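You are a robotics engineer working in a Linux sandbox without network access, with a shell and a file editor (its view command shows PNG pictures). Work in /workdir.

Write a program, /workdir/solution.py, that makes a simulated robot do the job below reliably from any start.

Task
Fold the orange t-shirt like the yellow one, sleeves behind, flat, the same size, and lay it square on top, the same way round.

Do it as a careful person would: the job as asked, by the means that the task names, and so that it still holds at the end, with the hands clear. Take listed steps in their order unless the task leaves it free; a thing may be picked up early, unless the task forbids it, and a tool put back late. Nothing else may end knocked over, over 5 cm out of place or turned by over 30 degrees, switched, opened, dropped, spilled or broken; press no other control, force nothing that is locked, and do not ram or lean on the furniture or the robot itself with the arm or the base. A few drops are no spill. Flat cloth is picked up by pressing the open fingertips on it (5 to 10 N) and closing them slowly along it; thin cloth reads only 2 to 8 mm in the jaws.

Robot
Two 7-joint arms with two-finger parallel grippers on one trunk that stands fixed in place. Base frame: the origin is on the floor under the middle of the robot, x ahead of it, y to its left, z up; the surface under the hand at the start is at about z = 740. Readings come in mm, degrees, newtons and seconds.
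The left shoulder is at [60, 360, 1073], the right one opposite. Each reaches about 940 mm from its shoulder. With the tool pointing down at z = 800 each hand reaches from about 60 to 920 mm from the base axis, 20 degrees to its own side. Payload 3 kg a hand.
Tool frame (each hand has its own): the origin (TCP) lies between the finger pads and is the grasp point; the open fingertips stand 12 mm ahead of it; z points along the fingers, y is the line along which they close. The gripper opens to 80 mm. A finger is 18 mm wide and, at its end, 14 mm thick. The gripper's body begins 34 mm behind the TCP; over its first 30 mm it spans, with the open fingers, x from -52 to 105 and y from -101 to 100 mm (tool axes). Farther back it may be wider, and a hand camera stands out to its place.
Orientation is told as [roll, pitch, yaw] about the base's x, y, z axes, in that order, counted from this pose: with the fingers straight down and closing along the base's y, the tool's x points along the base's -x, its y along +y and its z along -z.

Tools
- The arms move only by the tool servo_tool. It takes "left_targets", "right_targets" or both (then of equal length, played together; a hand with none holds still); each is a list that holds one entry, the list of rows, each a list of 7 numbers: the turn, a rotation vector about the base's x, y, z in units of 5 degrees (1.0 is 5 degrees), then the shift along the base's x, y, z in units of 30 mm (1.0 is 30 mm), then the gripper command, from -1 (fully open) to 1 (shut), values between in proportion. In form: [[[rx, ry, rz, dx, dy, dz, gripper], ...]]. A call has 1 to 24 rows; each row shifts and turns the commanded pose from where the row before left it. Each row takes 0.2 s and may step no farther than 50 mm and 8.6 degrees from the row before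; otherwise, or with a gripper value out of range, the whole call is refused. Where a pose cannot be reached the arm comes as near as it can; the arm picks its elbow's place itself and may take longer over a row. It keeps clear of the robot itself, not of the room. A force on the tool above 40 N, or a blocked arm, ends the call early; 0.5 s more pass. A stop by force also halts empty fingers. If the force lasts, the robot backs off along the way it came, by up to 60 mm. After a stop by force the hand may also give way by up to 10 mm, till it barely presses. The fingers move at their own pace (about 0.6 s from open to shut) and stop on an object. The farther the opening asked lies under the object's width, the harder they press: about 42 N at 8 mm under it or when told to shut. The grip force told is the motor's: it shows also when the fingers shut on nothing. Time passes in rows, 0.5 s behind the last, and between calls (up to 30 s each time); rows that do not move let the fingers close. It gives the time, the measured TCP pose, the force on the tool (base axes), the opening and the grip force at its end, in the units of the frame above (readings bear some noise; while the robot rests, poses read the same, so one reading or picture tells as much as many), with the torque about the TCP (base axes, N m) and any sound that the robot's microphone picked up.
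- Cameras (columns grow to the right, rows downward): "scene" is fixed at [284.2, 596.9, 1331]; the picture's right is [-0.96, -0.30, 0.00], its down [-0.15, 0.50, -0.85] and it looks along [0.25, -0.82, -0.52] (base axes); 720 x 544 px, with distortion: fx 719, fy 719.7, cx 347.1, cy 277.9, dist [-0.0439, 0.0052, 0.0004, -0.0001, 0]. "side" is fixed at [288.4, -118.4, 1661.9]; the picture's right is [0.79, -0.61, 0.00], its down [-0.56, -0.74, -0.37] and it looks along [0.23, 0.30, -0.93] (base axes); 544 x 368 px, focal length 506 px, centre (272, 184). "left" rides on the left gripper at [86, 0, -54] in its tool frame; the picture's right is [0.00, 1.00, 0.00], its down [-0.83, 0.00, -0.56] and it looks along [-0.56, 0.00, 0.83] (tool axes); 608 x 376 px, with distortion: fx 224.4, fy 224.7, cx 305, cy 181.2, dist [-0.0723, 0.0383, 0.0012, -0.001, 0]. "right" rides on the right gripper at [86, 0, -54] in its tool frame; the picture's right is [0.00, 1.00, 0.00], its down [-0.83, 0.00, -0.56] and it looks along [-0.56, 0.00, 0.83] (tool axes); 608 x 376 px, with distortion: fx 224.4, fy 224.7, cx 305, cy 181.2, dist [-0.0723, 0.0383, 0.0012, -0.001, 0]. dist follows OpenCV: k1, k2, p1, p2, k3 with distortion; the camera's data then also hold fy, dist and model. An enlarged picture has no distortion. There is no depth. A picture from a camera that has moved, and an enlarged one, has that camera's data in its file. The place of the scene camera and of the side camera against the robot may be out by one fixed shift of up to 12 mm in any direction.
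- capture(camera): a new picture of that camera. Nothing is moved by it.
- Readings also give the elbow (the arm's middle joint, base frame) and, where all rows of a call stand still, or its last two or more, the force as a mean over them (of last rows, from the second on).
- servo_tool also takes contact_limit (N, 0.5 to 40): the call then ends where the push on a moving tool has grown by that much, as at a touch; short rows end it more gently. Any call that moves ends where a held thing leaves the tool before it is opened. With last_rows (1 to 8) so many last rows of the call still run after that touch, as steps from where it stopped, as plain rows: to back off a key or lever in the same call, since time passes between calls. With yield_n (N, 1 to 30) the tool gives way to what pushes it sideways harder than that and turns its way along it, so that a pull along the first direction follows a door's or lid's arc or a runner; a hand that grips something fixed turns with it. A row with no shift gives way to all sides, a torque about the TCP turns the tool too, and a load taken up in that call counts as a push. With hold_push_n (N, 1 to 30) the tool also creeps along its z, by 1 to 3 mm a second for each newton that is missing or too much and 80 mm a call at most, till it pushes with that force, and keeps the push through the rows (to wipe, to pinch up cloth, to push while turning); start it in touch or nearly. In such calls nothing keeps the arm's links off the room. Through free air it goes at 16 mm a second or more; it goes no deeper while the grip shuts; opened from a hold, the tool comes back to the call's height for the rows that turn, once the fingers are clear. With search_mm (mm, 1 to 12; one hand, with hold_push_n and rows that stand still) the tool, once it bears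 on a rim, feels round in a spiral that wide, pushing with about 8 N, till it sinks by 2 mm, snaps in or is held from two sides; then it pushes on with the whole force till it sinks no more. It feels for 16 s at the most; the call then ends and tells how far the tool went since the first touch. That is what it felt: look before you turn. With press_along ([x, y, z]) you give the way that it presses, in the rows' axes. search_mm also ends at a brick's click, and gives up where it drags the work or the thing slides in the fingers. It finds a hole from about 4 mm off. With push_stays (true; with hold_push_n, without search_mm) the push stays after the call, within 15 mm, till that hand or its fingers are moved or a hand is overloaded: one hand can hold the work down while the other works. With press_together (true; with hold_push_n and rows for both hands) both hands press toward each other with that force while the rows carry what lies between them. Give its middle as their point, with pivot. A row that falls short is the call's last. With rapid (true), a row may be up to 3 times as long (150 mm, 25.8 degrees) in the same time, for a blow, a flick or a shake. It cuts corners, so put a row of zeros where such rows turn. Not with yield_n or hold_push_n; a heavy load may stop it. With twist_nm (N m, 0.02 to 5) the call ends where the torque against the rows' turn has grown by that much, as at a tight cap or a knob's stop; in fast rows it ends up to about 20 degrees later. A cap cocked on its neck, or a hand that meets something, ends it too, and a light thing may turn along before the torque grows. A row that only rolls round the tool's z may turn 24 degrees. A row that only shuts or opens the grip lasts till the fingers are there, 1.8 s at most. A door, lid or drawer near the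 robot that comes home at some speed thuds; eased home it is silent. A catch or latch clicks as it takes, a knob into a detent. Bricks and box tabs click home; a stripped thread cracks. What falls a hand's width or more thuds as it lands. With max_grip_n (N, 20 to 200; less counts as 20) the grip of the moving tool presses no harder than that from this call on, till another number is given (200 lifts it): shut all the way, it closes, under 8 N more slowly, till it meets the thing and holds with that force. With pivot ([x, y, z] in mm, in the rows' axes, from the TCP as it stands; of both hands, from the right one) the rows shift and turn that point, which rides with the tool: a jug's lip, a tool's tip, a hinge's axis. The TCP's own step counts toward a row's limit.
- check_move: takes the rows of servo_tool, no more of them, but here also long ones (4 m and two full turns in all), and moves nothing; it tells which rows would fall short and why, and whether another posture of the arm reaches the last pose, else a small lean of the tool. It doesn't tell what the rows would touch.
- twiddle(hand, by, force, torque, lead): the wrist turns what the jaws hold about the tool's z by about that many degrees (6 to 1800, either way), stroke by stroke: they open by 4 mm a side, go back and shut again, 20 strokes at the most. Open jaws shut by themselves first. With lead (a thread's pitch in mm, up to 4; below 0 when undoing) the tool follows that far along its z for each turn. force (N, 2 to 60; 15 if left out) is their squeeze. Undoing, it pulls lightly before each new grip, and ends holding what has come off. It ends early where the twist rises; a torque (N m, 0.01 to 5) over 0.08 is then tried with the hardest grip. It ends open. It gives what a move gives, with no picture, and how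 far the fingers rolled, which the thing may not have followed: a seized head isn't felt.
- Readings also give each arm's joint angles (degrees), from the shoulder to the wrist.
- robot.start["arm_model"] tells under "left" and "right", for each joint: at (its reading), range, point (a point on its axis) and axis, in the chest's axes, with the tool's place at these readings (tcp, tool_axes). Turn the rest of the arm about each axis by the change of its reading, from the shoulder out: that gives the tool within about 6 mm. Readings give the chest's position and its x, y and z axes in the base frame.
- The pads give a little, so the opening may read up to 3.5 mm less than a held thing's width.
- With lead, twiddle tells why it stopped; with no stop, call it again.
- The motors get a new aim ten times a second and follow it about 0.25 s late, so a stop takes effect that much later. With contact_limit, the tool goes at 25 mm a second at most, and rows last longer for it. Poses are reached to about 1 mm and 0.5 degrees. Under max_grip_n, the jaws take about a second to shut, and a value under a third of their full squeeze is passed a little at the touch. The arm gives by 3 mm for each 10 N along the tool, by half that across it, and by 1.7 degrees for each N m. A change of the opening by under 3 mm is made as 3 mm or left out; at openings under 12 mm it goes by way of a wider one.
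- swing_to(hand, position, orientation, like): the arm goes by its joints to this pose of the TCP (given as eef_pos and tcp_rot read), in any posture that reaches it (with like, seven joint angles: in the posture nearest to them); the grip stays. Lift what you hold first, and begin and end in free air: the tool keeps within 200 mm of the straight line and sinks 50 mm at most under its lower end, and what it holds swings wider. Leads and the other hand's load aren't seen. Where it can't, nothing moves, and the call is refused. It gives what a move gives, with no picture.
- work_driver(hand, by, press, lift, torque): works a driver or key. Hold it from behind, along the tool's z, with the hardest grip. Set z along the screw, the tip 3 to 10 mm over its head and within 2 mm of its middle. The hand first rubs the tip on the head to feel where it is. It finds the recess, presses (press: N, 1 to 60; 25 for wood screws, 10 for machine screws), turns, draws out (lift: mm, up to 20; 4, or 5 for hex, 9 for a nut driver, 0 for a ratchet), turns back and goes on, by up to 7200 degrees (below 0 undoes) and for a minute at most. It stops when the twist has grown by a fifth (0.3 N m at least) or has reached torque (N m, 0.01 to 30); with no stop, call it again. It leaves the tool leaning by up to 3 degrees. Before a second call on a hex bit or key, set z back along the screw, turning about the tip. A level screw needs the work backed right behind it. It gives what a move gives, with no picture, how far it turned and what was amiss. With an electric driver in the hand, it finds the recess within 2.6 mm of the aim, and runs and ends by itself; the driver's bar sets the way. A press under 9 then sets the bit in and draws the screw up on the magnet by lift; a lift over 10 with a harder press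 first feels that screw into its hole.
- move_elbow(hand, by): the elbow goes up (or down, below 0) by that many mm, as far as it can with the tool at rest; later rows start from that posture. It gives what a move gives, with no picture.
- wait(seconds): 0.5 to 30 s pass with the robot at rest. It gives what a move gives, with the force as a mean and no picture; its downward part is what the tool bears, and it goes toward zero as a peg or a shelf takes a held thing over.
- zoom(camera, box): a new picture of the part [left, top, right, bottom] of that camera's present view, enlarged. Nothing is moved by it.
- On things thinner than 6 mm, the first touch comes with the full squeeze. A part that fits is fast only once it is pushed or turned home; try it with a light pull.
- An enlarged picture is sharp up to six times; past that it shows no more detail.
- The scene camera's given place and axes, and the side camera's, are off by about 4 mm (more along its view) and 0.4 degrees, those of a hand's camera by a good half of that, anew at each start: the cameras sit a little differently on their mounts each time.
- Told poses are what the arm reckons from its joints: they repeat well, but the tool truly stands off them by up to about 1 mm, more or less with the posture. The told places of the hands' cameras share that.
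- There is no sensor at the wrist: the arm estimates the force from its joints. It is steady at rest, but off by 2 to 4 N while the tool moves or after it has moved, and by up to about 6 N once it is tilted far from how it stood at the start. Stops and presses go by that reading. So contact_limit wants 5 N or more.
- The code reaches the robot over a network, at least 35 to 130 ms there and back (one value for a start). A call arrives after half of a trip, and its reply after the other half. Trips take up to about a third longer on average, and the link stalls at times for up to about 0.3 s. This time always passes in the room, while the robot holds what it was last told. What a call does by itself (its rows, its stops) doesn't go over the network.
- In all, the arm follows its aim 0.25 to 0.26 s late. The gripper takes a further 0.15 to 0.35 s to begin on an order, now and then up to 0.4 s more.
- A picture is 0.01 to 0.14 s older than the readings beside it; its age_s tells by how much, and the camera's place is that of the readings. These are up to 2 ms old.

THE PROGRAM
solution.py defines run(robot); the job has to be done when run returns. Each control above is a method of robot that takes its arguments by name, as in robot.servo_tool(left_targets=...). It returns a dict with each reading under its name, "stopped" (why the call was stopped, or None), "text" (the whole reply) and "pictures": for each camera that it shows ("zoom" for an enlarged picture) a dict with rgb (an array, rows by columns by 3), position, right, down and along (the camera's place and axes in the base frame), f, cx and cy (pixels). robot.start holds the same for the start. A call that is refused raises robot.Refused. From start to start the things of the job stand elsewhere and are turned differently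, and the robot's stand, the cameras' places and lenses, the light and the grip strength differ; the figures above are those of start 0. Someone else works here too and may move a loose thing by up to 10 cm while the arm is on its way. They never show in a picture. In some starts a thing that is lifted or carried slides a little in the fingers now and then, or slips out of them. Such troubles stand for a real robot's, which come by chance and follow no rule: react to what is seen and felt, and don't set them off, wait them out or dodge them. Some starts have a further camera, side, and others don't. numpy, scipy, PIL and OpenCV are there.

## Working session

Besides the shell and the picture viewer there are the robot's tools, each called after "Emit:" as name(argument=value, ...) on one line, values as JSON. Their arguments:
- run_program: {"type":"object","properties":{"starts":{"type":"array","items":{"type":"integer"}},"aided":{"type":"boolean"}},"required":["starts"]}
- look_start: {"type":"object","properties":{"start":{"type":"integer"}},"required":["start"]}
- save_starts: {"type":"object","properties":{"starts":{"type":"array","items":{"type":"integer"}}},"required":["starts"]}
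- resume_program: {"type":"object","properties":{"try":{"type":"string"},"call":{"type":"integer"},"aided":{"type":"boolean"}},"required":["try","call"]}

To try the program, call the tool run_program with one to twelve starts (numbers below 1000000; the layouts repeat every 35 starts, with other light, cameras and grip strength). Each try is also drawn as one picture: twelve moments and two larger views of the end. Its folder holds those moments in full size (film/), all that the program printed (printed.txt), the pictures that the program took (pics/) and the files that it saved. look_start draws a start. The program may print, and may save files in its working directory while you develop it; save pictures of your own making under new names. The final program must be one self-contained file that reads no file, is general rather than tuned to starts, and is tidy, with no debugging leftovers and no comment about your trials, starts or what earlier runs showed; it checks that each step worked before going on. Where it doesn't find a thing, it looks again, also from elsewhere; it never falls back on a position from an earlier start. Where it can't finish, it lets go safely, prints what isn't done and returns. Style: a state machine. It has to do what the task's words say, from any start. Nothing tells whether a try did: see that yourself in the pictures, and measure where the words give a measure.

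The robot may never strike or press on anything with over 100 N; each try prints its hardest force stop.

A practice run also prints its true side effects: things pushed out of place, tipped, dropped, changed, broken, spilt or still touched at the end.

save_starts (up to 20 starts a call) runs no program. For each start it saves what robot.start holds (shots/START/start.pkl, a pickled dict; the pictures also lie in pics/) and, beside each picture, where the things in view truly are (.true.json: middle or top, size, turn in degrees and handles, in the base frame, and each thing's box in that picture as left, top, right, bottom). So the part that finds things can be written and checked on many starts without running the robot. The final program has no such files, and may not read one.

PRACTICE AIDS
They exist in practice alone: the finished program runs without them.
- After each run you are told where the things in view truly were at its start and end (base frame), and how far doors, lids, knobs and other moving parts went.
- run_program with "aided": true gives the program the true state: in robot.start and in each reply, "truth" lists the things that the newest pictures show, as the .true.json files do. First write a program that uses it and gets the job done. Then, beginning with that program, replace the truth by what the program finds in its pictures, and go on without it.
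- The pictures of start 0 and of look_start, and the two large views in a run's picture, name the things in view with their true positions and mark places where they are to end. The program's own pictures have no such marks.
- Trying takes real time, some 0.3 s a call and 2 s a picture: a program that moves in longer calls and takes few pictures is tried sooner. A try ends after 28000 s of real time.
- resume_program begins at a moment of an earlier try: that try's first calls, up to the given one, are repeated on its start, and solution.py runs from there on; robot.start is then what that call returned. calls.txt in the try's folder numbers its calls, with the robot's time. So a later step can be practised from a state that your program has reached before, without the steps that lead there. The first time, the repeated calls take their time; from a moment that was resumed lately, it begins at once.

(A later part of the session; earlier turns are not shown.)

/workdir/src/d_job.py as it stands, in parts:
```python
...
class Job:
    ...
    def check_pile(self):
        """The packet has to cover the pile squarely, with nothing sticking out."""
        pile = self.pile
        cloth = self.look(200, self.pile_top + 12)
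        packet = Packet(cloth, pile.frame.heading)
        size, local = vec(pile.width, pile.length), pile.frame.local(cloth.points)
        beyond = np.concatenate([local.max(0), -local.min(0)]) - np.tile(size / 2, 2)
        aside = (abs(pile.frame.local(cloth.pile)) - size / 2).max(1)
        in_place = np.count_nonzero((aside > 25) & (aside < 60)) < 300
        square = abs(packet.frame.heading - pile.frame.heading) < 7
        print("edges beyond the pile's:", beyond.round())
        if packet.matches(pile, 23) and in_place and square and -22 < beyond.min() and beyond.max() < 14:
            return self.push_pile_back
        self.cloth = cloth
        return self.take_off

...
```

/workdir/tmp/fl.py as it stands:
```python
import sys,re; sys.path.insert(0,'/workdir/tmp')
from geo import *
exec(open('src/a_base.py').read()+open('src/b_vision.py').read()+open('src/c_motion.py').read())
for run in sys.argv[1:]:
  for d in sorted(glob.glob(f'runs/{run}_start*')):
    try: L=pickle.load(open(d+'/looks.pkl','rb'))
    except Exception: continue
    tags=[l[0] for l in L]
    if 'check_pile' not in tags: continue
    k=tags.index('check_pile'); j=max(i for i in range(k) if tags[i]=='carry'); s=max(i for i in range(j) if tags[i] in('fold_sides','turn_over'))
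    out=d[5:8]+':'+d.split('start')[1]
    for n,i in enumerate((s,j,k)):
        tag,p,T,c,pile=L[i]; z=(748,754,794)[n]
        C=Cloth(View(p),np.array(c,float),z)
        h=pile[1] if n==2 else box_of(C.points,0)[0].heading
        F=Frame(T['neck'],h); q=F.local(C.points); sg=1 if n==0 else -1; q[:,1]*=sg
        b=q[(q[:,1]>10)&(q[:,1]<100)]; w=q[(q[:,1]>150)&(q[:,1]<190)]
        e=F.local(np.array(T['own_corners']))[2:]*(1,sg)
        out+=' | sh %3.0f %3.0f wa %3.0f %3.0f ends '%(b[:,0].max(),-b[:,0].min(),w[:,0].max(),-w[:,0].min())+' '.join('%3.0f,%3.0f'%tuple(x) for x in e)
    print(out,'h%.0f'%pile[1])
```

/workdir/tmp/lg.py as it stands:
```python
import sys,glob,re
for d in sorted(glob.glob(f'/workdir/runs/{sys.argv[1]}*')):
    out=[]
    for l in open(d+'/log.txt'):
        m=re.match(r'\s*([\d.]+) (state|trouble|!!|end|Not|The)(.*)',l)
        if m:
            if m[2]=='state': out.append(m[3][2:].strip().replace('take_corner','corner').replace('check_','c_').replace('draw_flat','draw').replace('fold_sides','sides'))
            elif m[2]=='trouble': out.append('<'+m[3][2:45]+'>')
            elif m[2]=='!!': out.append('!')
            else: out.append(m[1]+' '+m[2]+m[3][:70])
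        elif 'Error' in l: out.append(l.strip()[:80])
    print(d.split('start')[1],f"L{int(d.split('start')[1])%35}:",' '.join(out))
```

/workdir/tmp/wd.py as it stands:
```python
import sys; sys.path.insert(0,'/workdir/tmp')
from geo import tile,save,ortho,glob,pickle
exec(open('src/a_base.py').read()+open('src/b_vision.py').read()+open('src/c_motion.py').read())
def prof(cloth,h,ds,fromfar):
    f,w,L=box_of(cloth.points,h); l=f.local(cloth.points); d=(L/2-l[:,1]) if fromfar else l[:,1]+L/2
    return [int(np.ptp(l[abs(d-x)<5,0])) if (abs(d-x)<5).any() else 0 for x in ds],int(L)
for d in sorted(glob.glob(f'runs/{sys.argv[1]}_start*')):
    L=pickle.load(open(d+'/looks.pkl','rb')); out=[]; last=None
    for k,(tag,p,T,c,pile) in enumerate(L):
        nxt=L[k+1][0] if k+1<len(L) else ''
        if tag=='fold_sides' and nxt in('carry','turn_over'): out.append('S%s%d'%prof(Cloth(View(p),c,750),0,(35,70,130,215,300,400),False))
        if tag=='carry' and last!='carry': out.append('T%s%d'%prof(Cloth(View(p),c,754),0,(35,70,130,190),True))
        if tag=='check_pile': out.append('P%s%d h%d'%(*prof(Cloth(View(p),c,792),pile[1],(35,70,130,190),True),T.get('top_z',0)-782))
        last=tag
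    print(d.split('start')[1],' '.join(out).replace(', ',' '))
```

Emit:
run_program(starts=[630,635,639,643,651,633,637,640,645,647,656,658], aided=true)

```text
start 630: the program ran to its end; ended at 265 s after 152 calls; force stops 0; side effects: none; picture: runs/033_start630/film.png
truly, at the start (base frame, mm): orange t-shirt middle [540.0, 55.0, 768.0], its own corners (two of the hem, then the upper outer ends) [[545.0, 98.0, 742.0], [528.0, 29.0, 741.0], [608.0, 72.0, 751.0], [575.0, 125.0, 741.0]], the middle of its top edge [578.0, 108.0, 754.0], 19% lying open; folded yellow t-shirt middle [542.0, 304.0, 771.0], turned -78.0 degrees; folded green t-shirt middle [555.0, 305.0, 750.0], turned -81.0 degrees
truly, at the end (base frame, mm): orange t-shirt middle [627.0, 45.0, 750.0], its own corners (two of the hem, then the upper outer ends) [[545.0, -120.0, 742.0], [650.0, -181.0, 742.0], [462.0, 44.0, 749.0], [639.0, 206.0, 743.0]], the middle of its top edge [658.0, 206.0, 765.0], 58% lying open

start 635: the program ran to its end; ended at 263 s after 137 calls; force stops 1, the hardest at 40 N; side effects: none; picture: runs/033_start635/film.png
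truly, at the start (base frame, mm): orange t-shirt middle [394.0, 129.0, 768.0], its own corners (two of the hem, then the upper outer ends) [[395.0, 172.0, 742.0], [385.0, 103.0, 741.0], [460.0, 153.0, 751.0], [422.0, 203.0, 741.0]], the middle of its top edge [427.0, 186.0, 754.0], 19% lying open; folded yellow t-shirt middle [467.0, 397.0, 771.0], turned -90.0 degrees; folded green t-shirt middle [478.0, 389.0, 750.0], turned -92.0 degrees; washing basket middle [895.0, 45.0, 780.0], turned -90.0 degrees
truly, at the end (base frame, mm): orange t-shirt middle [451.0, 398.0, 797.0], its own corners (two of the hem, then the upper outer ends) [[496.0, 422.0, 793.0], [493.0, 319.0, 783.0], [519.0, 362.0, 783.0], [484.0, 431.0, 801.0]], the middle of its top edge [567.0, 406.0, 783.0], 31% lying open; folded yellow t-shirt middle [467.0, 397.0, 771.0], turned -90.0 degrees; folded green t-shirt middle [478.0, 389.0, 750.0], turned -92.0 degrees

start 639: the program ran to its end; ended at 262 s after 142 calls; force stops 2, the hardest at 40 N; side effects: child tee is still touched; picture: runs/033_start639/film.png
truly, at the start (base frame, mm): orange t-shirt middle [369.0, 9.0, 768.0], its own corners (two of the hem, then the upper outer ends) [[375.0, 52.0, 742.0], [356.0, -16.0, 741.0], [437.0, 24.0, 751.0], [406.0, 79.0, 741.0]], the middle of its top edge [408.0, 61.0, 754.0], 19% lying open; folded yellow t-shirt middle [457.0, 344.0, 771.0], turned -63.0 degrees; folded green t-shirt middle [469.0, 339.0, 750.0], turned -66.0 degrees; washing basket middle [895.0, -5.0, 780.0], turned -90.0 degrees
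truly, at the end (base frame, mm): orange t-shirt middle [556.0, -158.0, 886.0], its own corners (two of the hem, then the upper outer ends) [[537.0, -226.0, 863.0], [551.0, -184.0, 1146.0], [561.0, -193.0, 837.0], [598.0, -49.0, 751.0]], the middle of its top edge [551.0, -125.0, 747.0], 14% lying open; folded yellow t-shirt middle [457.0, 344.0, 771.0], turned -63.0 degrees

start 643: the program ran to its end; ended at 231 s after 119 calls; force stops 1, the hardest at 40 N; side effects: none; picture: runs/033_start643/film.png
truly, at the start (base frame, mm): orange t-shirt middle [434.0, 33.0, 768.0], its own corners (two of the hem, then the upper outer ends) [[452.0, 72.0, 742.0], [415.0, 12.0, 741.0], [503.0, 29.0, 751.0], [489.0, 90.0, 741.0]], the middle of its top edge [486.0, 72.0, 754.0], 19% lying open; folded yellow t-shirt middle [380.0, 409.0, 771.0], turned -76.0 degrees; folded green t-shirt middle [393.0, 410.0, 750.0], turned -78.0 degrees
truly, at the end (base frame, mm): orange t-shirt middle [362.0, 406.0, 798.0], its own corners (two of the hem, then the upper outer ends) [[427.0, 471.0, 792.0], [430.0, 358.0, 795.0], [413.0, 455.0, 808.0], [401.0, 426.0, 792.0]], the middle of its top edge [476.0, 428.0, 783.0], 28% lying open; folded yellow t-shirt middle [380.0, 409.0, 771.0], turned -76.0 degrees; folded green t-shirt middle [393.0, 410.0, 750.0], turned -78.0 degrees

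start 651: the program ran to its end; ended at 202 s after 120 calls; force stops 1, the hardest at 40 N; side effects: none; picture: runs/033_start651/film.png
truly, at the start (base frame, mm): orange t-shirt middle [362.0, 26.0, 768.0], its own corners (two of the hem, then the upper outer ends) [[370.0, 69.0, 742.0], [349.0, 2.0, 741.0], [431.0, 39.0, 751.0], [402.0, 94.0, 741.0]], the middle of its top edge [404.0, 76.0, 754.0], 19% lying open; folded yellow t-shirt middle [405.0, 326.0, 771.0], turned -62.0 degrees; folded green t-shirt middle [418.0, 321.0, 750.0], turned -65.0 degrees; washing basket middle [895.0, -55.0, 780.0], turned -90.0 degrees
truly, at the end (base frame, mm): orange t-shirt middle [391.0, 325.0, 797.0], its own corners (two of the hem, then the upper outer ends) [[417.0, 367.0, 796.0], [458.0, 317.0, 783.0], [443.0, 373.0, 798.0], [399.0, 353.0, 790.0]], the middle of its top edge [490.0, 392.0, 783.0], 30% lying open; folded yellow t-shirt middle [405.0, 326.0, 771.0], turned -62.0 degrees; folded green t-shirt middle [418.0, 321.0, 750.0], turned -65.0 degrees

start 633: the program ran to its end; ended at 207 s after 117 calls; force stops 0; side effects: none; picture: runs/033_start633/film.png
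truly, at the start (base frame, mm): orange t-shirt middle [596.0, -68.0, 768.0], its own corners (two of the hem, then the upper outer ends) [[592.0, -25.0, 742.0], [590.0, -96.0, 741.0], [658.0, -37.0, 751.0], [616.0, 8.0, 741.0]], the middle of its top edge [622.0, -9.0, 754.0], 20% lying open; folded yellow t-shirt middle [627.0, 254.0, 771.0], turned -110.0 degrees; folded green t-shirt middle [633.0, 246.0, 750.0], turned -112.0 degrees
truly, at the end (base frame, mm): orange t-shirt middle [613.0, 258.0, 798.0], its own corners (two of the hem, then the upper outer ends) [[678.0, 268.0, 784.0], [658.0, 220.0, 787.0], [640.0, 234.0, 794.0], [651.0, 267.0, 796.0]], the middle of its top edge [721.0, 215.0, 783.0], 28% lying open; folded yellow t-shirt middle [627.0, 254.0, 771.0], turned -110.0 degrees; folded green t-shirt middle [633.0, 246.0, 750.0], turned -112.0 degrees

start 637: the program ran to its end; ended at 222 s after 119 calls; force stops 0; side effects: none; picture: runs/033_start637/film.png
truly, at the start (base frame, mm): orange t-shirt middle [533.0, 44.0, 768.0], its own corners (two of the hem, then the upper outer ends) [[535.0, 87.0, 742.0], [524.0, 18.0, 741.0], [599.0, 67.0, 751.0], [562.0, 118.0, 741.0]], the middle of its top edge [567.0, 100.0, 754.0], 19% lying open; folded yellow t-shirt middle [591.0, 344.0, 771.0], turned -97.0 degrees; folded green t-shirt middle [600.0, 329.0, 750.0], turned -100.0 degrees
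truly, at the end (base frame, mm): orange t-shirt middle [580.0, 344.0, 797.0], its own corners (two of the hem, then the upper outer ends) [[645.0, 375.0, 784.0], [615.0, 292.0, 793.0], [613.0, 276.0, 791.0], [618.0, 356.0, 794.0]], the middle of its top edge [697.0, 333.0, 783.0], 29% lying open; folded yellow t-shirt middle [591.0, 344.0, 771.0], turned -97.0 degrees; folded green t-shirt middle [600.0, 329.0, 750.0], turned -100.0 degrees

start 640: the program ran to its end; ended at 265 s after 135 calls; force stops 1, the hardest at 40 N; side effects: child tee is still touched; picture: runs/033_start640/film.png
truly, at the start (base frame, mm): orange t-shirt middle [412.0, 0.0, 768.0], its own corners (two of the hem, then the upper outer ends) [[401.0, 42.0, 742.0], [411.0, -28.0, 741.0], [468.0, 42.0, 751.0], [417.0, 79.0, 741.0]], the middle of its top edge [427.0, 64.0, 754.0], 19% lying open; folded yellow t-shirt middle [495.0, 309.0, 771.0], turned -116.0 degrees; folded green t-shirt middle [499.0, 303.0, 750.0], turned -119.0 degrees
truly, at the end (base frame, mm): orange t-shirt middle [557.0, 19.0, 1176.0], its own corners (two of the hem, then the upper outer ends) [[610.0, 63.0, 1001.0], [489.0, 36.0, 945.0], [558.0, -36.0, 1094.0], [603.0, -30.0, 1218.0]], the middle of its top edge [533.0, -32.0, 1340.0], 10% lying open; folded yellow t-shirt middle [495.0, 309.0, 771.0], turned -117.0 degrees; folded green t-shirt middle [499.0, 303.0, 750.0], turned -119.0 degrees

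start 645: the program ran to its end; ended at 262 s after 194 calls; force stops 0; side effects: none; picture: runs/033_start645/film.png
truly, at the start (base frame, mm): orange t-shirt middle [606.0, -55.0, 768.0], its own corners (two of the hem, then the upper outer ends) [[590.0, -14.0, 742.0], [607.0, -83.0, 741.0], [657.0, -8.0, 751.0], [603.0, 24.0, 741.0]], the middle of its top edge [614.0, 10.0, 754.0], 19% lying open; folded yellow t-shirt middle [579.0, 356.0, 771.0], turned -87.0 degrees; folded green t-shirt middle [591.0, 350.0, 750.0], turned -90.0 degrees
truly, at the end (base frame, mm): orange t-shirt middle [526.0, -5.0, 758.0], its own corners (two of the hem, then the upper outer ends) [[677.0, 24.0, 770.0], [687.0, -35.0, 757.0], [572.0, -51.0, 761.0], [468.0, 69.0, 741.0]], the middle of its top edge [467.0, 34.0, 784.0], 31% lying open; folded yellow t-shirt middle [579.0, 356.0, 771.0], turned -87.0 degrees; folded green t-shirt middle [591.0, 350.0, 750.0], turned -90.0 degrees

start 647: the program ran to its end; ended at 266 s after 145 calls; force stops 0; side effects: child tee is still touched; picture: runs/033_start647/film.png
truly, at the start (base frame, mm): orange t-shirt middle [533.0, 48.0, 768.0], its own corners (two of the hem, then the upper outer ends) [[529.0, 91.0, 742.0], [527.0, 20.0, 741.0], [595.0, 79.0, 751.0], [552.0, 124.0, 741.0]], the middle of its top edge [559.0, 107.0, 754.0], 20% lying open; folded yellow t-shirt middle [529.0, 401.0, 771.0], turned -114.0 degrees; folded green t-shirt middle [533.0, 395.0, 750.0], turned -117.0 degrees
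truly, at the end (base frame, mm): orange t-shirt middle [547.0, 18.0, 1134.0], its own corners (two of the hem, then the upper outer ends) [[599.0, 53.0, 906.0], [622.0, 14.0, 1076.0], [552.0, 8.0, 1381.0], [517.0, 28.0, 930.0]], the middle of its top edge [610.0, 55.0, 1161.0], 8% lying open; folded yellow t-shirt middle [528.0, 402.0, 771.0], turned -114.0 degrees; folded green t-shirt middle [533.0, 395.0, 750.0], turned -117.0 degrees; washing basket middle [995.0, -55.0, 780.0], turned -90.0 degrees

start 656: the program ran to its end; ended at 239 s after 131 calls; force stops 0; side effects: none; picture: runs/033_start656/film.png
truly, at the start (base frame, mm): orange t-shirt middle [681.0, -41.0, 768.0], its own corners (two of the hem, then the upper outer ends) [[679.0, 2.0, 742.0], [674.0, -68.0, 741.0], [745.0, -13.0, 751.0], [704.0, 34.0, 741.0]], the middle of its top edge [710.0, 18.0, 754.0], 19% lying open; folded yellow t-shirt middle [735.0, 319.0, 771.0], turned -107.0 degrees; folded green t-shirt middle [742.0, 309.0, 750.0], turned -110.0 degrees
truly, at the end (base frame, mm): orange t-shirt middle [688.0, 330.0, 803.0], its own corners (two of the hem, then the upper outer ends) [[757.0, 395.0, 784.0], [726.0, 276.0, 785.0], [738.0, 341.0, 808.0], [749.0, 385.0, 793.0]], the middle of its top edge [796.0, 292.0, 783.0], 26% lying open; folded yellow t-shirt middle [702.0, 328.0, 771.0], turned -105.0 degrees; folded green t-shirt middle [709.0, 316.0, 750.0], turned -107.0 degrees

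start 658: the program ran to its end; ended at 263 s after 147 calls; force stops 4, the hardest at 40 N; side effects: tee pile was pushed out of place; picture: runs/033_start658/film.png
truly, at the start (base frame, mm): orange t-shirt middle [659.0, -3.0, 768.0], its own corners (two of the hem, then the upper outer ends) [[655.0, 40.0, 742.0], [652.0, -31.0, 741.0], [721.0, 27.0, 751.0], [679.0, 73.0, 741.0]], the middle of its top edge [685.0, 56.0, 754.0], 19% lying open; folded yellow t-shirt middle [725.0, 339.0, 771.0], turned -58.0 degrees; folded green t-shirt middle [737.0, 334.0, 750.0], turned -61.0 degrees
truly, at the end (base frame, mm): orange t-shirt middle [710.0, 315.0, 798.0], its own corners (two of the hem, then the upper outer ends) [[763.0, 366.0, 790.0], [782.0, 333.0, 793.0], [729.0, 308.0, 796.0], [715.0, 364.0, 791.0]], the middle of its top edge [811.0, 357.0, 783.0], 25% lying open; folded green t-shirt middle [683.0, 295.0, 750.0], turned -59.0 degrees; folded yellow t-shirt middle [716.0, 327.0, 771.0], turned -58.0 degrees
```

```bash
cd /workdir && python tmp/lg.py 033 | sed 's/if o.get.*TimeoutError: cap/CAP/; s/begin pick_up corner lay_out draw c_flat/../' | cut -c1-400; python tmp/wd.py 033; python tmp/fl.py 033; for d in runs/033_start*; do echo ${d: -3} $(grep -E "edges|DONE" $d/log.txt | sed "s/edges beyond the pile's://"); done | tr '\n' ';'; python tmp/lk.py 033 carry,check_pile 8 1.7 160
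```

```text
630 L0: .. sides turn_over carry c_pile take_off corner change_hands corner lay_out pick_up CAP 261.4 end real 2776
633 L3: .. sides turn_over carry c_pile push_pile_back 207.0 The orange t-shirt lies folded on the pile. 207.0 end real 2254
635 L5: .. sides turn_over <there is no cloth in the fingers> turn_over ! <stopped in row 3 (left hand): the held thin> turn_over carry c_pile CAP 258.9 end real 2555
637 L7: .. sides turn_over carry c_pile push_pile_back 222.1 The orange t-shirt lies folded on the pile. 222.1 end real 2498
639 L9: .. sides ! <stopped in row 1 (left hand): the force on > sides turn_over carry c_pile take_off corner change_hands CAP 260.2 end real 2627
640 L10: .. sides turn_over carry c_pile take_off corner CAP 259.1 end real 2648
643 L13: .. sides turn_over carry c_pile push_pile_back 231.4 The orange t-shirt lies folded on the pile. 231.4 end real 2397
645 L15: .. sides turn_over ! ! ! ! ! ! ! ! ! ! ! ! ! <a place is out of reach> ! ! ! ! ! ! ! ! ! ! ! ! ! <a place is out of reach> turn_over ! ! ! ! ! ! ! ! ! ! ! ! ! <a place is out of reach> turn_over ! ! ! ! ! ! ! ! ! ! ! ! ! <a place is out of reach> turn_over ! ! ! ! ! ! ! ! ! ! ! ! ! <a place is out of reach> turn_over ! ! ! ! ! ! ! ! ! ! ! ! ! <a place is out of reach> pick_up ! ! ! ! ! ! 
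647 L17: .. sides turn_over carry c_pile take_off corner change_hands corner CAP 261.7 end real 2818
651 L21: .. sides turn_over ! carry c_pile push_pile_back 202.0 The orange t-shirt lies folded on the pile. 202.0 end real 2172
656 L26: .. sides turn_over carry draw_pile_near carry c_pile push_pile_back 238.6 The orange t-shirt lies folded on the pile. 238.6 end real 2493
658 L28: .. sides turn_over carry draw_pile_near carry c_pile push_pile_back ! ! ! ! <stopped in row 4 (left hand): the force on > push_pile_back CAP 261.2 end real 2612
630 S[181 181 177 174 173 166]435 T[171 182 181 179]211 P[197 206 208 177]226 h44
633 S[184 187 181 182 179 177]439 T[164 182 180 182]230 P[213 203 189 177]230 h44
635 S[179 184 182 182 172 160]436 T[158 172 176 180]232
637 S[170 170 172 174 172 158]439 T[148 170 176 178]238 P[180 173 193 182]235 h41
639 S[180 179 177 177 170 159]438 T[173 174 176 175]235 P[197 203 201 176]241 h48
640 S[176 180 176 174 174 162]434 T[174 168 172 178]222 P[207 212 193 179]231 h45
643 S[184 186 181 174 170 154]427 T[170 174 176 176]233 P[200 195 186 175]224 h47
645 
647 S[176 176 174 174 168 172]425 T[162 206 204 180]218 P[187 220 203 178]218 h53
651 S[173 177 179 179 173 157]432 T[172 175 178 179]229 P[203 200 193 185]230 h41
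656 S[170 168 160 154 154 166]418 T[152 159 172 162]234 P[201 193 178 151]222 h52
658 S[166 172 174 176 170 164]438 T[158 166 170 176]222 P[181 180 173 177]213 h50
033:630 | sh  87  97 wa  81  97 ends  23,122 -33, 94 | sh  91  93 wa  91  91 ends   7,100  46, 51 | sh  93 126 wa  85 102 ends -38, 40  41, 84 h11
033:633 | sh 101  89 wa 100  82 ends -27,141  24,105 | sh 119  64 wa 119  64 ends  12, 80  46, 55 | sh 106 106 wa  91  92 ends -10, 83  25, 84 h-20
033:637 | sh  95  80 wa  91  84 ends -29,145  -3, 93 | sh  94  80 wa  94  84 ends -42, 69  68, 73 | sh  99 103 wa  88  96 ends -67, 76  13, 81 h-7
033:639 | sh  84  97 wa  84  95 ends  15,123 -44,101 | sh  81  97 wa  82  97 ends   1, 98  74, 81 | sh  80 125 wa  83 103 ends -81, 38  49, 92 h27
033:640 | sh 107  73 wa 104  72 ends -27,142  -9, 95 | sh 113  62 wa 118  66 ends  16, 60   4, 21 | sh 110 103 wa  93  92 ends   2, 96   7, 88 h-27
033:643 | sh 103  85 wa  97  82 ends  25,129 -32, 86 | sh  98  79 wa 101  77 ends  27,115  18, 53 | sh 107  92 wa  97  84 ends  42, 54  17, 73 h14
033:647 | sh  96  86 wa  90  87 ends -20,141  -5,102 | sh 107 104 wa  86  93 ends  -7, 47  93,141 | sh 110 113 wa  86  97 ends  -2, 85  87,136 h-25
033:651 | sh  85  96 wa  85  95 ends  14,132 -35, 93 | sh  87  94 wa  87  95 ends   6,117  37, 48 | sh  88 115 wa  75 112 ends   6, 50   9, 99 h29
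033:656 | sh  85  87 wa  77  79 ends  11,134 -12, 79 | sh  99  88 wa  79  86 ends  16,115  82, 94 | sh 106  94 wa  84  76 ends  33, 69  78, 69 h-15
033:658 | sh  87  87 wa  87  87 ends -11,143 -30,110 | sh  92  78 wa  96  80 ends -12, 93  56, 81 | sh 104  84 wa 109  68 ends   1, 96  55, 79 h33
630 206.9 [ 2. 0. 29. -3.];633 207.0 [10. -5. 8. 2.];635;637 222.1 [ 5. 8. 7. -2.];639 231.4 [-3. -0. 23. 10.];640 232.9 [16. 5. 8. -3.];643 231.4 [ 7. -9. 9. 10.];645;647 219.7 [23. -9. 11. -2.];651 202.0 [14. 1. 3. 6.];656 238.6 [ 4. -4. 6. -2.];658 238.8 [ -4. -19. 6. 3.];
```

View /workdir/tmp/a.png

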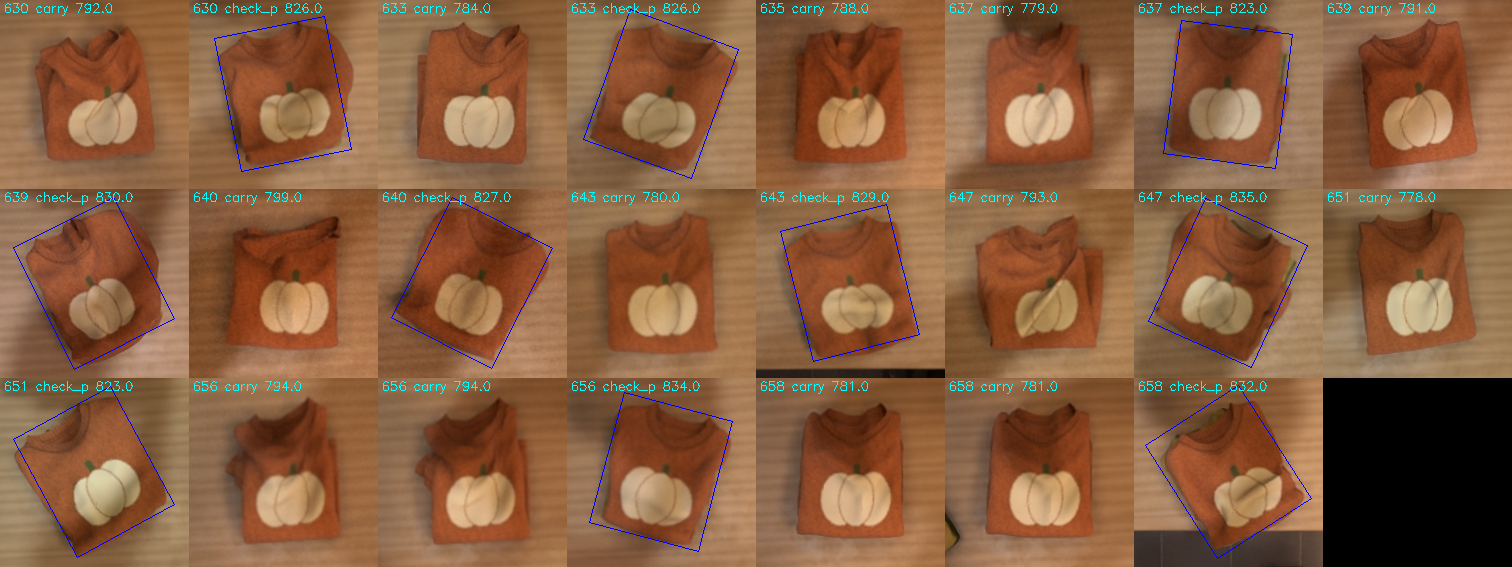

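```bash
cd /workdir && wc -l src/*.py && cat src/a_base.py src/c_motion.py
```

```text
  179 src/a_base.py
  237 src/b_vision.py
  326 src/c_motion.py
  590 src/d_job.py
   61 src/z_dev.py
 1393 total
"""Fold the orange t-shirt like the yellow one and lay it on the pile.

The shirt is hung up by a sleeve and the opposite hem corner, which shakes it out, and is
laid down. It is then taken by the shoulders and drawn flat, face down. Sleeves and sides
are folded onto its back, the collar end is turned over onto the hem, and both hands carry
the packet to the pile. The hand cameras check the outcome of every step.

Lengths are in mm, angles in degrees, forces in N.
"""
import re
from collections import Counter, namedtuple
from contextlib import suppress

import cv2
import numpy as np
from scipy import ndimage, optimize
from scipy.spatial.transform import Rotation

HANDS = ("left", "right")
SIDE = {"left": 1, "right": -1}
OTHER = {"left": "right", "right": "left"}
HAND_AT = {1: "left", -1: "right"}
TABLE = 740.0
TALL = TABLE + 86

# The flat shirt as (u, d): u across from its middle, d from the collar tips to the hem.
LENGTH = 430.0
HALF_WIDTH = 160.0
SHOULDER = (132.0, 38.0)
YOKE = [(195, 187), (247, 105), SHOULDER, (52, 0), (30, 13), (0, 18),
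        (-30, 13), (-52, 0), (-115, 30)]
BODY = [(HALF_WIDTH, 215), (HALF_WIDTH, LENGTH), (-HALF_WIDTH, LENGTH), (-HALF_WIDTH, 215)]
FLANK = BODY[::-1] + YOKE[:3]
SHOULDER_GRIP = (146.0, 67.0)
SLEEVE_GRIP = (230.0, 111.0)
DIAGONAL = (425.0, 525.0)


class Trouble(Exception):
    """A step did not work."""


class Bump(Trouble):
    """A move was stopped by force."""


class Spoilt(Trouble):
    """The shirt lies so that the step cannot be tried again."""


# ---------------------------------------------------------------- geometry

def vec(*values):
    return np.array(values, float)


def unit(v):
    return np.asarray(v, float) / np.linalg.norm(v)


def rot(roll=0.0, pitch=0.0, yaw=0.0):
    return Rotation.from_euler("xyz", [roll, pitch, yaw], degrees=True)


def heading_of(v):
    return float(np.degrees(np.arctan2(v[1], v[0])))


def direction(heading):
    return vec(np.cos(np.radians(heading)), np.sin(np.radians(heading)))


def wrap(angle, about=0.0, period=360.0):
    return (angle - about + period / 2) % period - period / 2 + about


class Frame:
    """Axes on the table: d runs along the heading and u to the left of it."""

    def __init__(self, origin, heading):
        self.origin = np.array(origin[:2], float)
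        self.heading = float(heading)
        self.axes = np.array([direction(heading + 90), direction(heading)])

    def world(self, ud):
        return self.origin + np.asarray(ud, float) @ self.axes

    def local(self, xy):
        return (np.asarray(xy, float)[..., :2] - self.origin) @ self.axes.T

    def at(self, u, d, z):
        return vec(*self.world((u, d)), z)

    def moved(self, u=0.0, d=0.0, turn=0.0):
        return Frame(self.world((u, d)), self.heading + turn)


class Grid:
    """A level raster of points in the base frame."""

    def __init__(self, low, high, step):
        self.low, self.step = vec(*low), step
        ranges = [np.arange(a, b, step) for a, b in zip(low, high)]
        self.xy = np.stack(np.meshgrid(*ranges, indexing="ij"), -1).astype(float)

    @classmethod
    def around(cls, centre, radius, step=2.0):
        return cls(vec(*centre[:2]) - radius, vec(*centre[:2]) + radius, step)

    def points(self, z):
        return np.dstack([self.xy, np.full(self.xy.shape[:2], z)])

    def read(self, field, xy):
        index = np.moveaxis((np.asarray(xy, float) - self.low) / self.step, -1, 0)
        values = ndimage.map_coordinates(field, index.reshape(2, -1), order=1, mode="nearest")
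        return values.reshape(index.shape[1:])

    def depth(self, mask):
        """Signed distance to the mask's outline, positive inside."""
        inside, outside = (cv2.distanceTransform(np.uint8(m), cv2.DIST_L2, 5)
                           for m in (mask, ~mask))
        return np.clip(np.where(mask, inside - 0.5, 0.5 - outside), -1e3, 1e3) * self.step

    def area(self, mask):
        return np.count_nonzero(mask) * self.step ** 2


def opened(mask, size):
    kernel = cv2.getStructuringElement(cv2.MORPH_ELLIPSE, (size, size))
    return cv2.morphologyEx(np.uint8(mask), cv2.MORPH_OPEN, kernel) > 0


def grown(mask, size):
    kernel = cv2.getStructuringElement(cv2.MORPH_ELLIPSE, (size, size))
    return cv2.dilate(np.uint8(mask), kernel) > 0


def largest(mask):
    labels, count = ndimage.label(mask)
    if count == 0:
        return mask
    return labels == 1 + np.argmax(np.bincount(labels.ravel())[1:])


def hull(mask):
    filled = np.zeros(mask.shape, np.uint8)
    if mask.any():
        cv2.fillConvexPoly(filled, cv2.convexHull(cv2.findNonZero(np.uint8(mask))), 1)
    return filled > 0


def box_of(points, heading):
    """The tightest rectangle: a frame at its middle, near the heading; width; length."""
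    angle = cv2.minAreaRect(np.float32(points))[2]
    frame = Frame(points[0], wrap(angle, heading, 90))
    local = frame.local(points)
    low, high = local.min(0), local.max(0)
    return frame.moved(*(low + high) / 2), *(high - low)


def trace(corners, spacing=12.0):
    """Points along an outline that has the cloth on its right, with outward normals."""
    points, normals = [], []
    for a, b in zip(np.array(corners[:-1], float), np.array(corners[1:], float)):
        count = max(1, round(np.linalg.norm(b - a) / spacing))
        along = unit(b - a)
        points += [a + (b - a) * (k + 0.5) / count for k in range(count)]
        normals += [(-along[1], along[0])] * count
    return np.array(points), np.array(normals)


def fit_outline(grid, depth, outline, frame):
    """Slides and turns the frame till the outline lies on the mask's edge."""
    def misfit(change):
        return grid.read(depth, frame.moved(*change).world(outline))

    best = optimize.least_squares(misfit, np.zeros(3), loss="cauchy", f_scale=4.0,
                                  x_scale=(1, 1, 0.3))
    return frame.moved(*best.x), np.abs(best.fun)


# ---------------------------------------------------------------- motion

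Goal = namedtuple("Goal", "position rotation opening", defaults=(None, None, None))
Leg = namedtuple("Leg", "goals step rows", defaults=(48.0, 1))

OPEN, SHUT = 80.0, 0.0
ELBOW_OUT = [-45, 25, 50, 100, -20, 100, 0]
# Lowest points of the gripper's body and camera from the TCP, with the fingers straight down.
HOUSING = np.array([(x, y, 34) for x in (-30, 30) for y in (-101, -50, 50, 101)]
                   + [(-105, -15, 36), (-105, 15, 36), (52, 0, 34)], float)
CAMERA = vec(-86, 0, 54)
STRETCH = (225.0, 702.0)
# Lean that keeps the wrists apart while both hands hold the strip or the packet.
SPLAY = 22.0


def shoulder_of(hand):
    return vec(60, 360 * SIDE[hand], 1073)


def span(hand, xy):
    """Level distance from the hand's shoulder."""
    return np.linalg.norm(np.asarray(xy, float)[..., :2] - shoulder_of(hand)[:2], axis=-1)


def stretch(hand, position, rotation):
    """Distance from the shoulder to the wrist's bend at this pose."""
    fingers = rotation.apply([0, 0, -1])
    arm = position - 207 * fingers - shoulder_of(hand)
    along = arm @ fingers
    return np.hypot(along, np.linalg.norm(arm - along * fingers) - 88)


def overreach(hand, position, rotation):
    """By how much the pose is too far for the arm (above 0) or too near (below 0)."""
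    distance = stretch(hand, position, rotation)
    return distance - np.clip(distance, *STRETCH)


def leaned(hand, position, rotation, floor, keep_jaws_level=False):
    """The rotation, leaned as far as the arm needs to get there and the housing allows."""
    excess = overreach(hand, position, rotation)
    if excess == 0:
        return rotation
    axis = np.sign(excess) * unit(np.cross(rotation.apply([0, 0, -1]), position - shoulder_of(hand)))
    if keep_jaws_level:
        closing = rotation.apply([0, 1, 0])
        axis = closing * np.sign(closing @ axis)
    options = [rotation]
    for angle in range(2, 62, 2):
        option = Rotation.from_rotvec(axis * angle, degrees=True) * rotation
        if position[2] + option.apply(HOUSING)[:, 2].min() < floor + 5:
            break
        options.append(option)
    return min(options, key=lambda option: abs(overreach(hand, position, option)))


def overlooking(hand, centre, radius, z):
    """The steepest pose in reach from which the hand's camera sees a level disc."""
    bearing = heading_of(vec(*centre) - shoulder_of(hand)[:2])
    for pitch in range(18, -25, -3):
        near, far = np.tan(np.radians(vec(-4, 45) - pitch))
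        height = 2 * radius / (far - near)
        for yaw in (0, bearing / 2, bearing):
            rotation = rot(0, pitch, yaw)
            eye = vec(*(centre - height * (near + far) / 2 * direction(yaw)), z + height)
            goal = Goal(eye - rotation.apply(CAMERA), rotation, OPEN)
            if overreach(hand, goal.position, rotation) == 0:
                return goal
    return goal


def watching(hand, hang):
    """Three poses round the hanging shirt from which the hand's camera sees its lower half."""
    bearing = heading_of(hang - shoulder_of(hand)[:2])
    poses = [(heading, Goal(vec(*(hang - 270 * direction(heading)), TABLE + 275),
                            rot(0, -50, heading), OPEN))
             for heading in bearing - SIDE[hand] * np.arange(18, 100, 2)]
    poses = [pose for pose in poses if overreach(hand, *pose[1][:2]) == 0][:27] or poses[:27]
    return [poses[0], poses[-1], poses[len(poses) // 2]]


def touchdown(target):
    """How far past the target's middle both hands can hang the packet."""
    return max((d for d in range(-120, 85, 5) if all(
        span(hand, target.world((78 * SIDE[hand], d))) < 917 for hand in HANDS)), default=-120)


def pinching(hand, place, rotation, opening, top, floor):
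    """The goal at which the open fingertips touch cloth of that height."""
    rotation = leaned(hand, vec(*place, top + 12), rotation, floor, keep_jaws_level=True)
    lift = 9 * abs(rotation.apply([1, 0, 0])[2])
    return Goal(vec(*place, top + lift) - 12 * rotation.apply([0, 0, -1]), rotation, opening)


def between(start, end, step=48.0, rows=1):
    """Goals row by row from start to end, short enough for the servo."""
    turns = {hand: (end[hand].rotation * start[hand].rotation.inv()).as_rotvec() for hand in end}
    shifts = {hand: end[hand].position - start[hand].position for hand in end}
    count = int(np.ceil(max(rows, *(np.linalg.norm(v) / step - 1e-6 for v in shifts.values()),
                            *(np.degrees(np.linalg.norm(v)) / 8.4 - 1e-6 for v in turns.values()))))
    return [{hand: Goal(start[hand].position + shifts[hand] * k / count,
                        Rotation.from_rotvec(turns[hand] * k / count) * start[hand].rotation,
                        end[hand].opening) for hand in end} for k in range(1, count + 1)]


class Arms:
    """Both arms, moved by absolute goals."""

    def __init__(self, robot):
        self.robot = robot
        self.reading = robot.start
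        self.floor = TABLE
        self.aim, self.wanted, self.neutral = {}, {}, {}
        for hand in HANDS:
            self.aim[hand] = Goal(opening=OPEN)
            self.settle(hand)

    def position(self, hand):
        return vec(*self.reading[hand + "_eef_pos"])

    def holds(self, hand):
        return self.aim[hand].opening == SHUT and self.reading[hand + "_width"] > 0.7

    def settle(self, hand):
        """Takes the measured pose as the commanded one."""
        self.wanted[hand] = rot(*self.reading[hand + "_tcp_rot"])
        self.aim[hand] = Goal(self.position(hand), self.wanted[hand], self.aim[hand].opening)

    def view(self, hand):
        picture = self.robot.capture(camera=hand)["pictures"][hand]
        view = View(picture, self.neutral.get(hand))
        self.neutral[hand] = view.neutral
        return view

    def move(self, *legs):
        """Runs through the legs; what a goal leaves out stays as it was."""
        hands = [hand for hand in HANDS if any(hand in leg.goals for leg in legs)]
        now = {hand: self.aim[hand] for hand in hands}
        path = []
        for leg in legs:
            end = {hand: self.complete(hand, leg.goals.get(hand, Goal()), now[hand])
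                   for hand in hands}
            path += between(now, end, leg.step, leg.rows)
            now = end
        self.follow(path)

    def complete(self, hand, goal, before):
        opening = before.opening if goal.opening is None else goal.opening
        if goal.position is None and goal.rotation is None:
            return before._replace(opening=opening)
        position = before.position if goal.position is None else vec(*goal.position)
        if goal.rotation is not None:
            self.wanted[hand] = goal.rotation
        return Goal(position, leaned(hand, position, self.wanted[hand], self.floor), opening)

    def follow(self, path):
        """Sends the rows; after one that falls short it goes on with the next."""
        last, shortfalls = path[-1], 0
        while path:
            path = between(self.aim, path[0], 49.5) + path[1:]
            done = min(len(path), 24)
            self.reading = self.robot.servo_tool(**{
                hand + "_targets": [self.rows(hand, path[:done])] for hand in last})
            short = re.search(r"out of reach.*?row (\d+)", self.reading["text"])
            if short:
                done, shortfalls = int(short.group(1)), shortfalls + 1
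            self.aim.update(path[done - 1])
            path = path[done:]
            if short or self.reading["stopped"]:
                for hand in last:
                    self.settle(hand)
            if self.reading["stopped"]:
                raise (Bump if "force" in self.reading["stopped"] else Trouble)(self.reading["stopped"])
            if shortfalls > 12:
                break
        if any(np.linalg.norm(self.position(hand) - last[hand].position) > 30 for hand in last):
            raise Trouble("a place is out of reach")

    def rows(self, hand, path):
        rows, before = [], self.aim[hand]
        for goal in (step[hand] for step in path):
            turn = (goal.rotation * before.rotation.inv()).as_rotvec(degrees=True) / 5
            shift = (goal.position - before.position) / 30
            rows.append([*map(float, turn), *map(float, shift), float(1 - goal.opening / 40)])
            before = goal
        return rows

    def unwind(self, hand, always=False):
        """Brings the elbow outward before the shoulder joint winds up to its stop."""
        joints = self.reading[hand + "_joint angles"]
        wound = joints[2] < -25 or (joints[1] < 0 and abs(joints[0]) > 80)
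        if not (wound or always):
            return
        try:
            self.reading = self.robot.swing_to(
                hand=hand, position=self.reading[hand + "_eef_pos"],
                orientation=self.reading[hand + "_tcp_rot"], like=ELBOW_OUT)
        except self.robot.Refused:
            return
        self.settle(hand)

    def raised(self, hands, by):
        return Leg({hand: Goal(self.aim[hand].position + (0, 0, by)) for hand in hands})

    def feel(self, hand, lowest):
        """Lowers the fingertips slowly till they touch; gives the height of what they met."""
        while self.position(hand)[2] - 12 > lowest:
            rows = [[0, 0, 0, 0, 0, -2.5 / 30, 1 - self.aim[hand].opening / 40]] * 20
            self.reading = self.robot.servo_tool(contact_limit=7, **{hand + "_targets": [rows]})
            self.settle(hand)
            if self.reading["stopped"]:
                break
        height = self.position(hand)[2] - 11
        self.move(self.raised([hand], 80))
        return height

    def press(self, hands, force):
        """Goes up or down a little till each hand's fingertips bear on the cloth."""
        for _ in range(6):
            missing = {hand: force - self.reading[hand + "_ft_force"][2] for hand in hands}
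            if all(-5 < value < 3 for value in missing.values()):
                return
            self.move(Leg({hand: Goal(self.aim[hand].position - (0, 0, np.clip(value * 0.5, -6, 4)))
                           for hand, value in missing.items()}))

    def pinch_up(self, hands):
        """Presses and shuts the fingers; if they judder on the table, it goes on from there."""
        for _ in range(5):
            with suppress(Bump):
                self.press(hands, 8.5)
                return self.move(grip(hands, SHUT))
            for hand in hands:
                if self.reading[hand + "_width"] > 12:
                    self.aim[hand] = self.aim[hand]._replace(opening=self.reading[hand + "_width"])
        raise Trouble("the fingers do not slide shut")


def grip(hands, opening):
    return Leg({hand: Goal(opening=opening) for hand in hands})


def pause(hands, seconds):
    return Leg({hand: Goal() for hand in hands}, rows=round(seconds / 0.2))


def parked(hand):
    return Goal((600, 480 * SIDE[hand], 950), rot(), OPEN)


def abreast(frame, half, d, z, tilt=0.0, opening=None, step=48.0):
    """Both hands side by side across the frame, closing along it, with the cameras outward."""
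    return Leg({hand: Goal(frame.at(SIDE[hand] * half, d, z),
                           rot(0, -tilt, frame.heading - 90 * SIDE[hand]), opening)
                for hand in HANDS}, step)


# ---------------------------------------------------------------- choice of places

def best_place(table, needs, reaches, headings):
    """The frame that best keeps the needed points on bare table and within reach.

    needs: (u, d, distance from the table's edge, from things, from tall things, weight)
    reaches: (hands of which one must get there, u, d, longest span)
    """
    origins = Grid((200, -450), (950, 400), 10.0).xy.reshape(-1, 2)
    best = []
    for heading in headings:
        axes = Frame((0, 0), heading)
        cost = np.full(len(origins), 0.6 * heading ** 2)
        for u, d, *distances, weight in needs:
            places = origins + axes.world((u, d))
            for field, least in zip(("inland", "room", "headroom"), distances):
                cost += weight * np.maximum(least - table.read(field, places), 0) ** 2
        for hands, u, d, longest in reaches:
            places = origins + axes.world((u, d))
            spans = np.min([span(hand, places) for hand in hands], axis=0)
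            cost += 2 * np.maximum(spans - longest, 0) ** 2
            cost += 0.01 * np.maximum(spans - longest + 150, 0) ** 2
            cost += 2 * np.maximum(270 - places[:, 0], 0) ** 2
        best.append((cost.min(), heading, origins[np.argmin(cost)]))
    _, heading, origin = min(best, key=lambda option: option[0])
    return Frame(origin, heading)


def folding_place(table):
    """Where the collar is to lie while the shirt is folded."""
    needs, reaches = [(0, d, 0, 150, 0, 1) for d in (150, 300)], []
    for side in (1, -1):
        needs += [(side * u, *rest) for u, *rest in (
            (55, 0, 15, 30, 0, 1), (80, 10, 5, 100, 0, 1), (146, 45, 10, 60, 0, 1),
            (228, 120, 22, 25, 120, 0.6), (215, 180, 15, 20, 0, 0.3), (160, 250, 20, 40, 0, 1),
            (160, 340, 20, 40, 0, 1), (160, 430, 25, 70, 80, 1), (60, 430, 25, 75, 80, 1))]
        reaches += [([HAND_AT[side]], side * 146, 440, 905), ([HAND_AT[side]], side * 68, 30, 780),
                    (HANDS, side * 140, 385, 850), (HANDS, side * 55, 385, 865)]
    return best_place(table, needs, reaches, range(-45, 46, 5))


def laying_place(table, sleeve_side):
    """Where the hands let go of the shirt that they have drawn out by its diagonal.

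    If it is known which hand holds the sleeve, the shoulders are left easy to take.
    """
    needs, reaches = [(0, 0, 20, 40, 0, 0.5), (0, -130, 0, 120, 0, 1)], []
    for side in (1, -1):
        needs += [(side * 222, 0, -50 if side == -sleeve_side else 15, 0, 130, 2)]
        reaches += [([HAND_AT[side]], side * 222, d, 800) for d in (0, -330)]
    for side in [sleeve_side] if sleeve_side else [1, -1]:
        needs += [(side * 248, -63, 15, 0, 0, 0.5), (side * 185, -215, 20, 0, 0, 1),
                  (-side * 90, -290, 15, 20, 0, 1), (-side * 100, -130, 0, 10, 0, 0.3)]
    if sleeve_side:
        side = sleeve_side
        needs += [(side * 248, -63, 35, 110, 0, 2), (-side * 23, -250, 35, 110, 0, 2),
                  (side * 185, -215, 0, 30, 0, 1), (side * 222, 0, 0, 110, 0, 1),
                  (-side * 222, 0, -50, 40, 0, 0.5)]
        reaches += [([HAND_AT[side]], side * 248, -63, 770), ([HAND_AT[-side]], -side * 23, -250, 770)]
    return best_place(table, needs, reaches, range(-45, 46, 5))


def hanging_place(table):
    """Where the shirt is held up: over bare table, and within easy reach of both hands."""
    needs = [(0, 0, 170, 120, 0, 1)]
    reaches = [([hand], 0, 0, 690) for hand in HANDS] + [(HANDS, 0, -280, 900)]
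    return best_place(table, needs, reaches, [0]).origin
```

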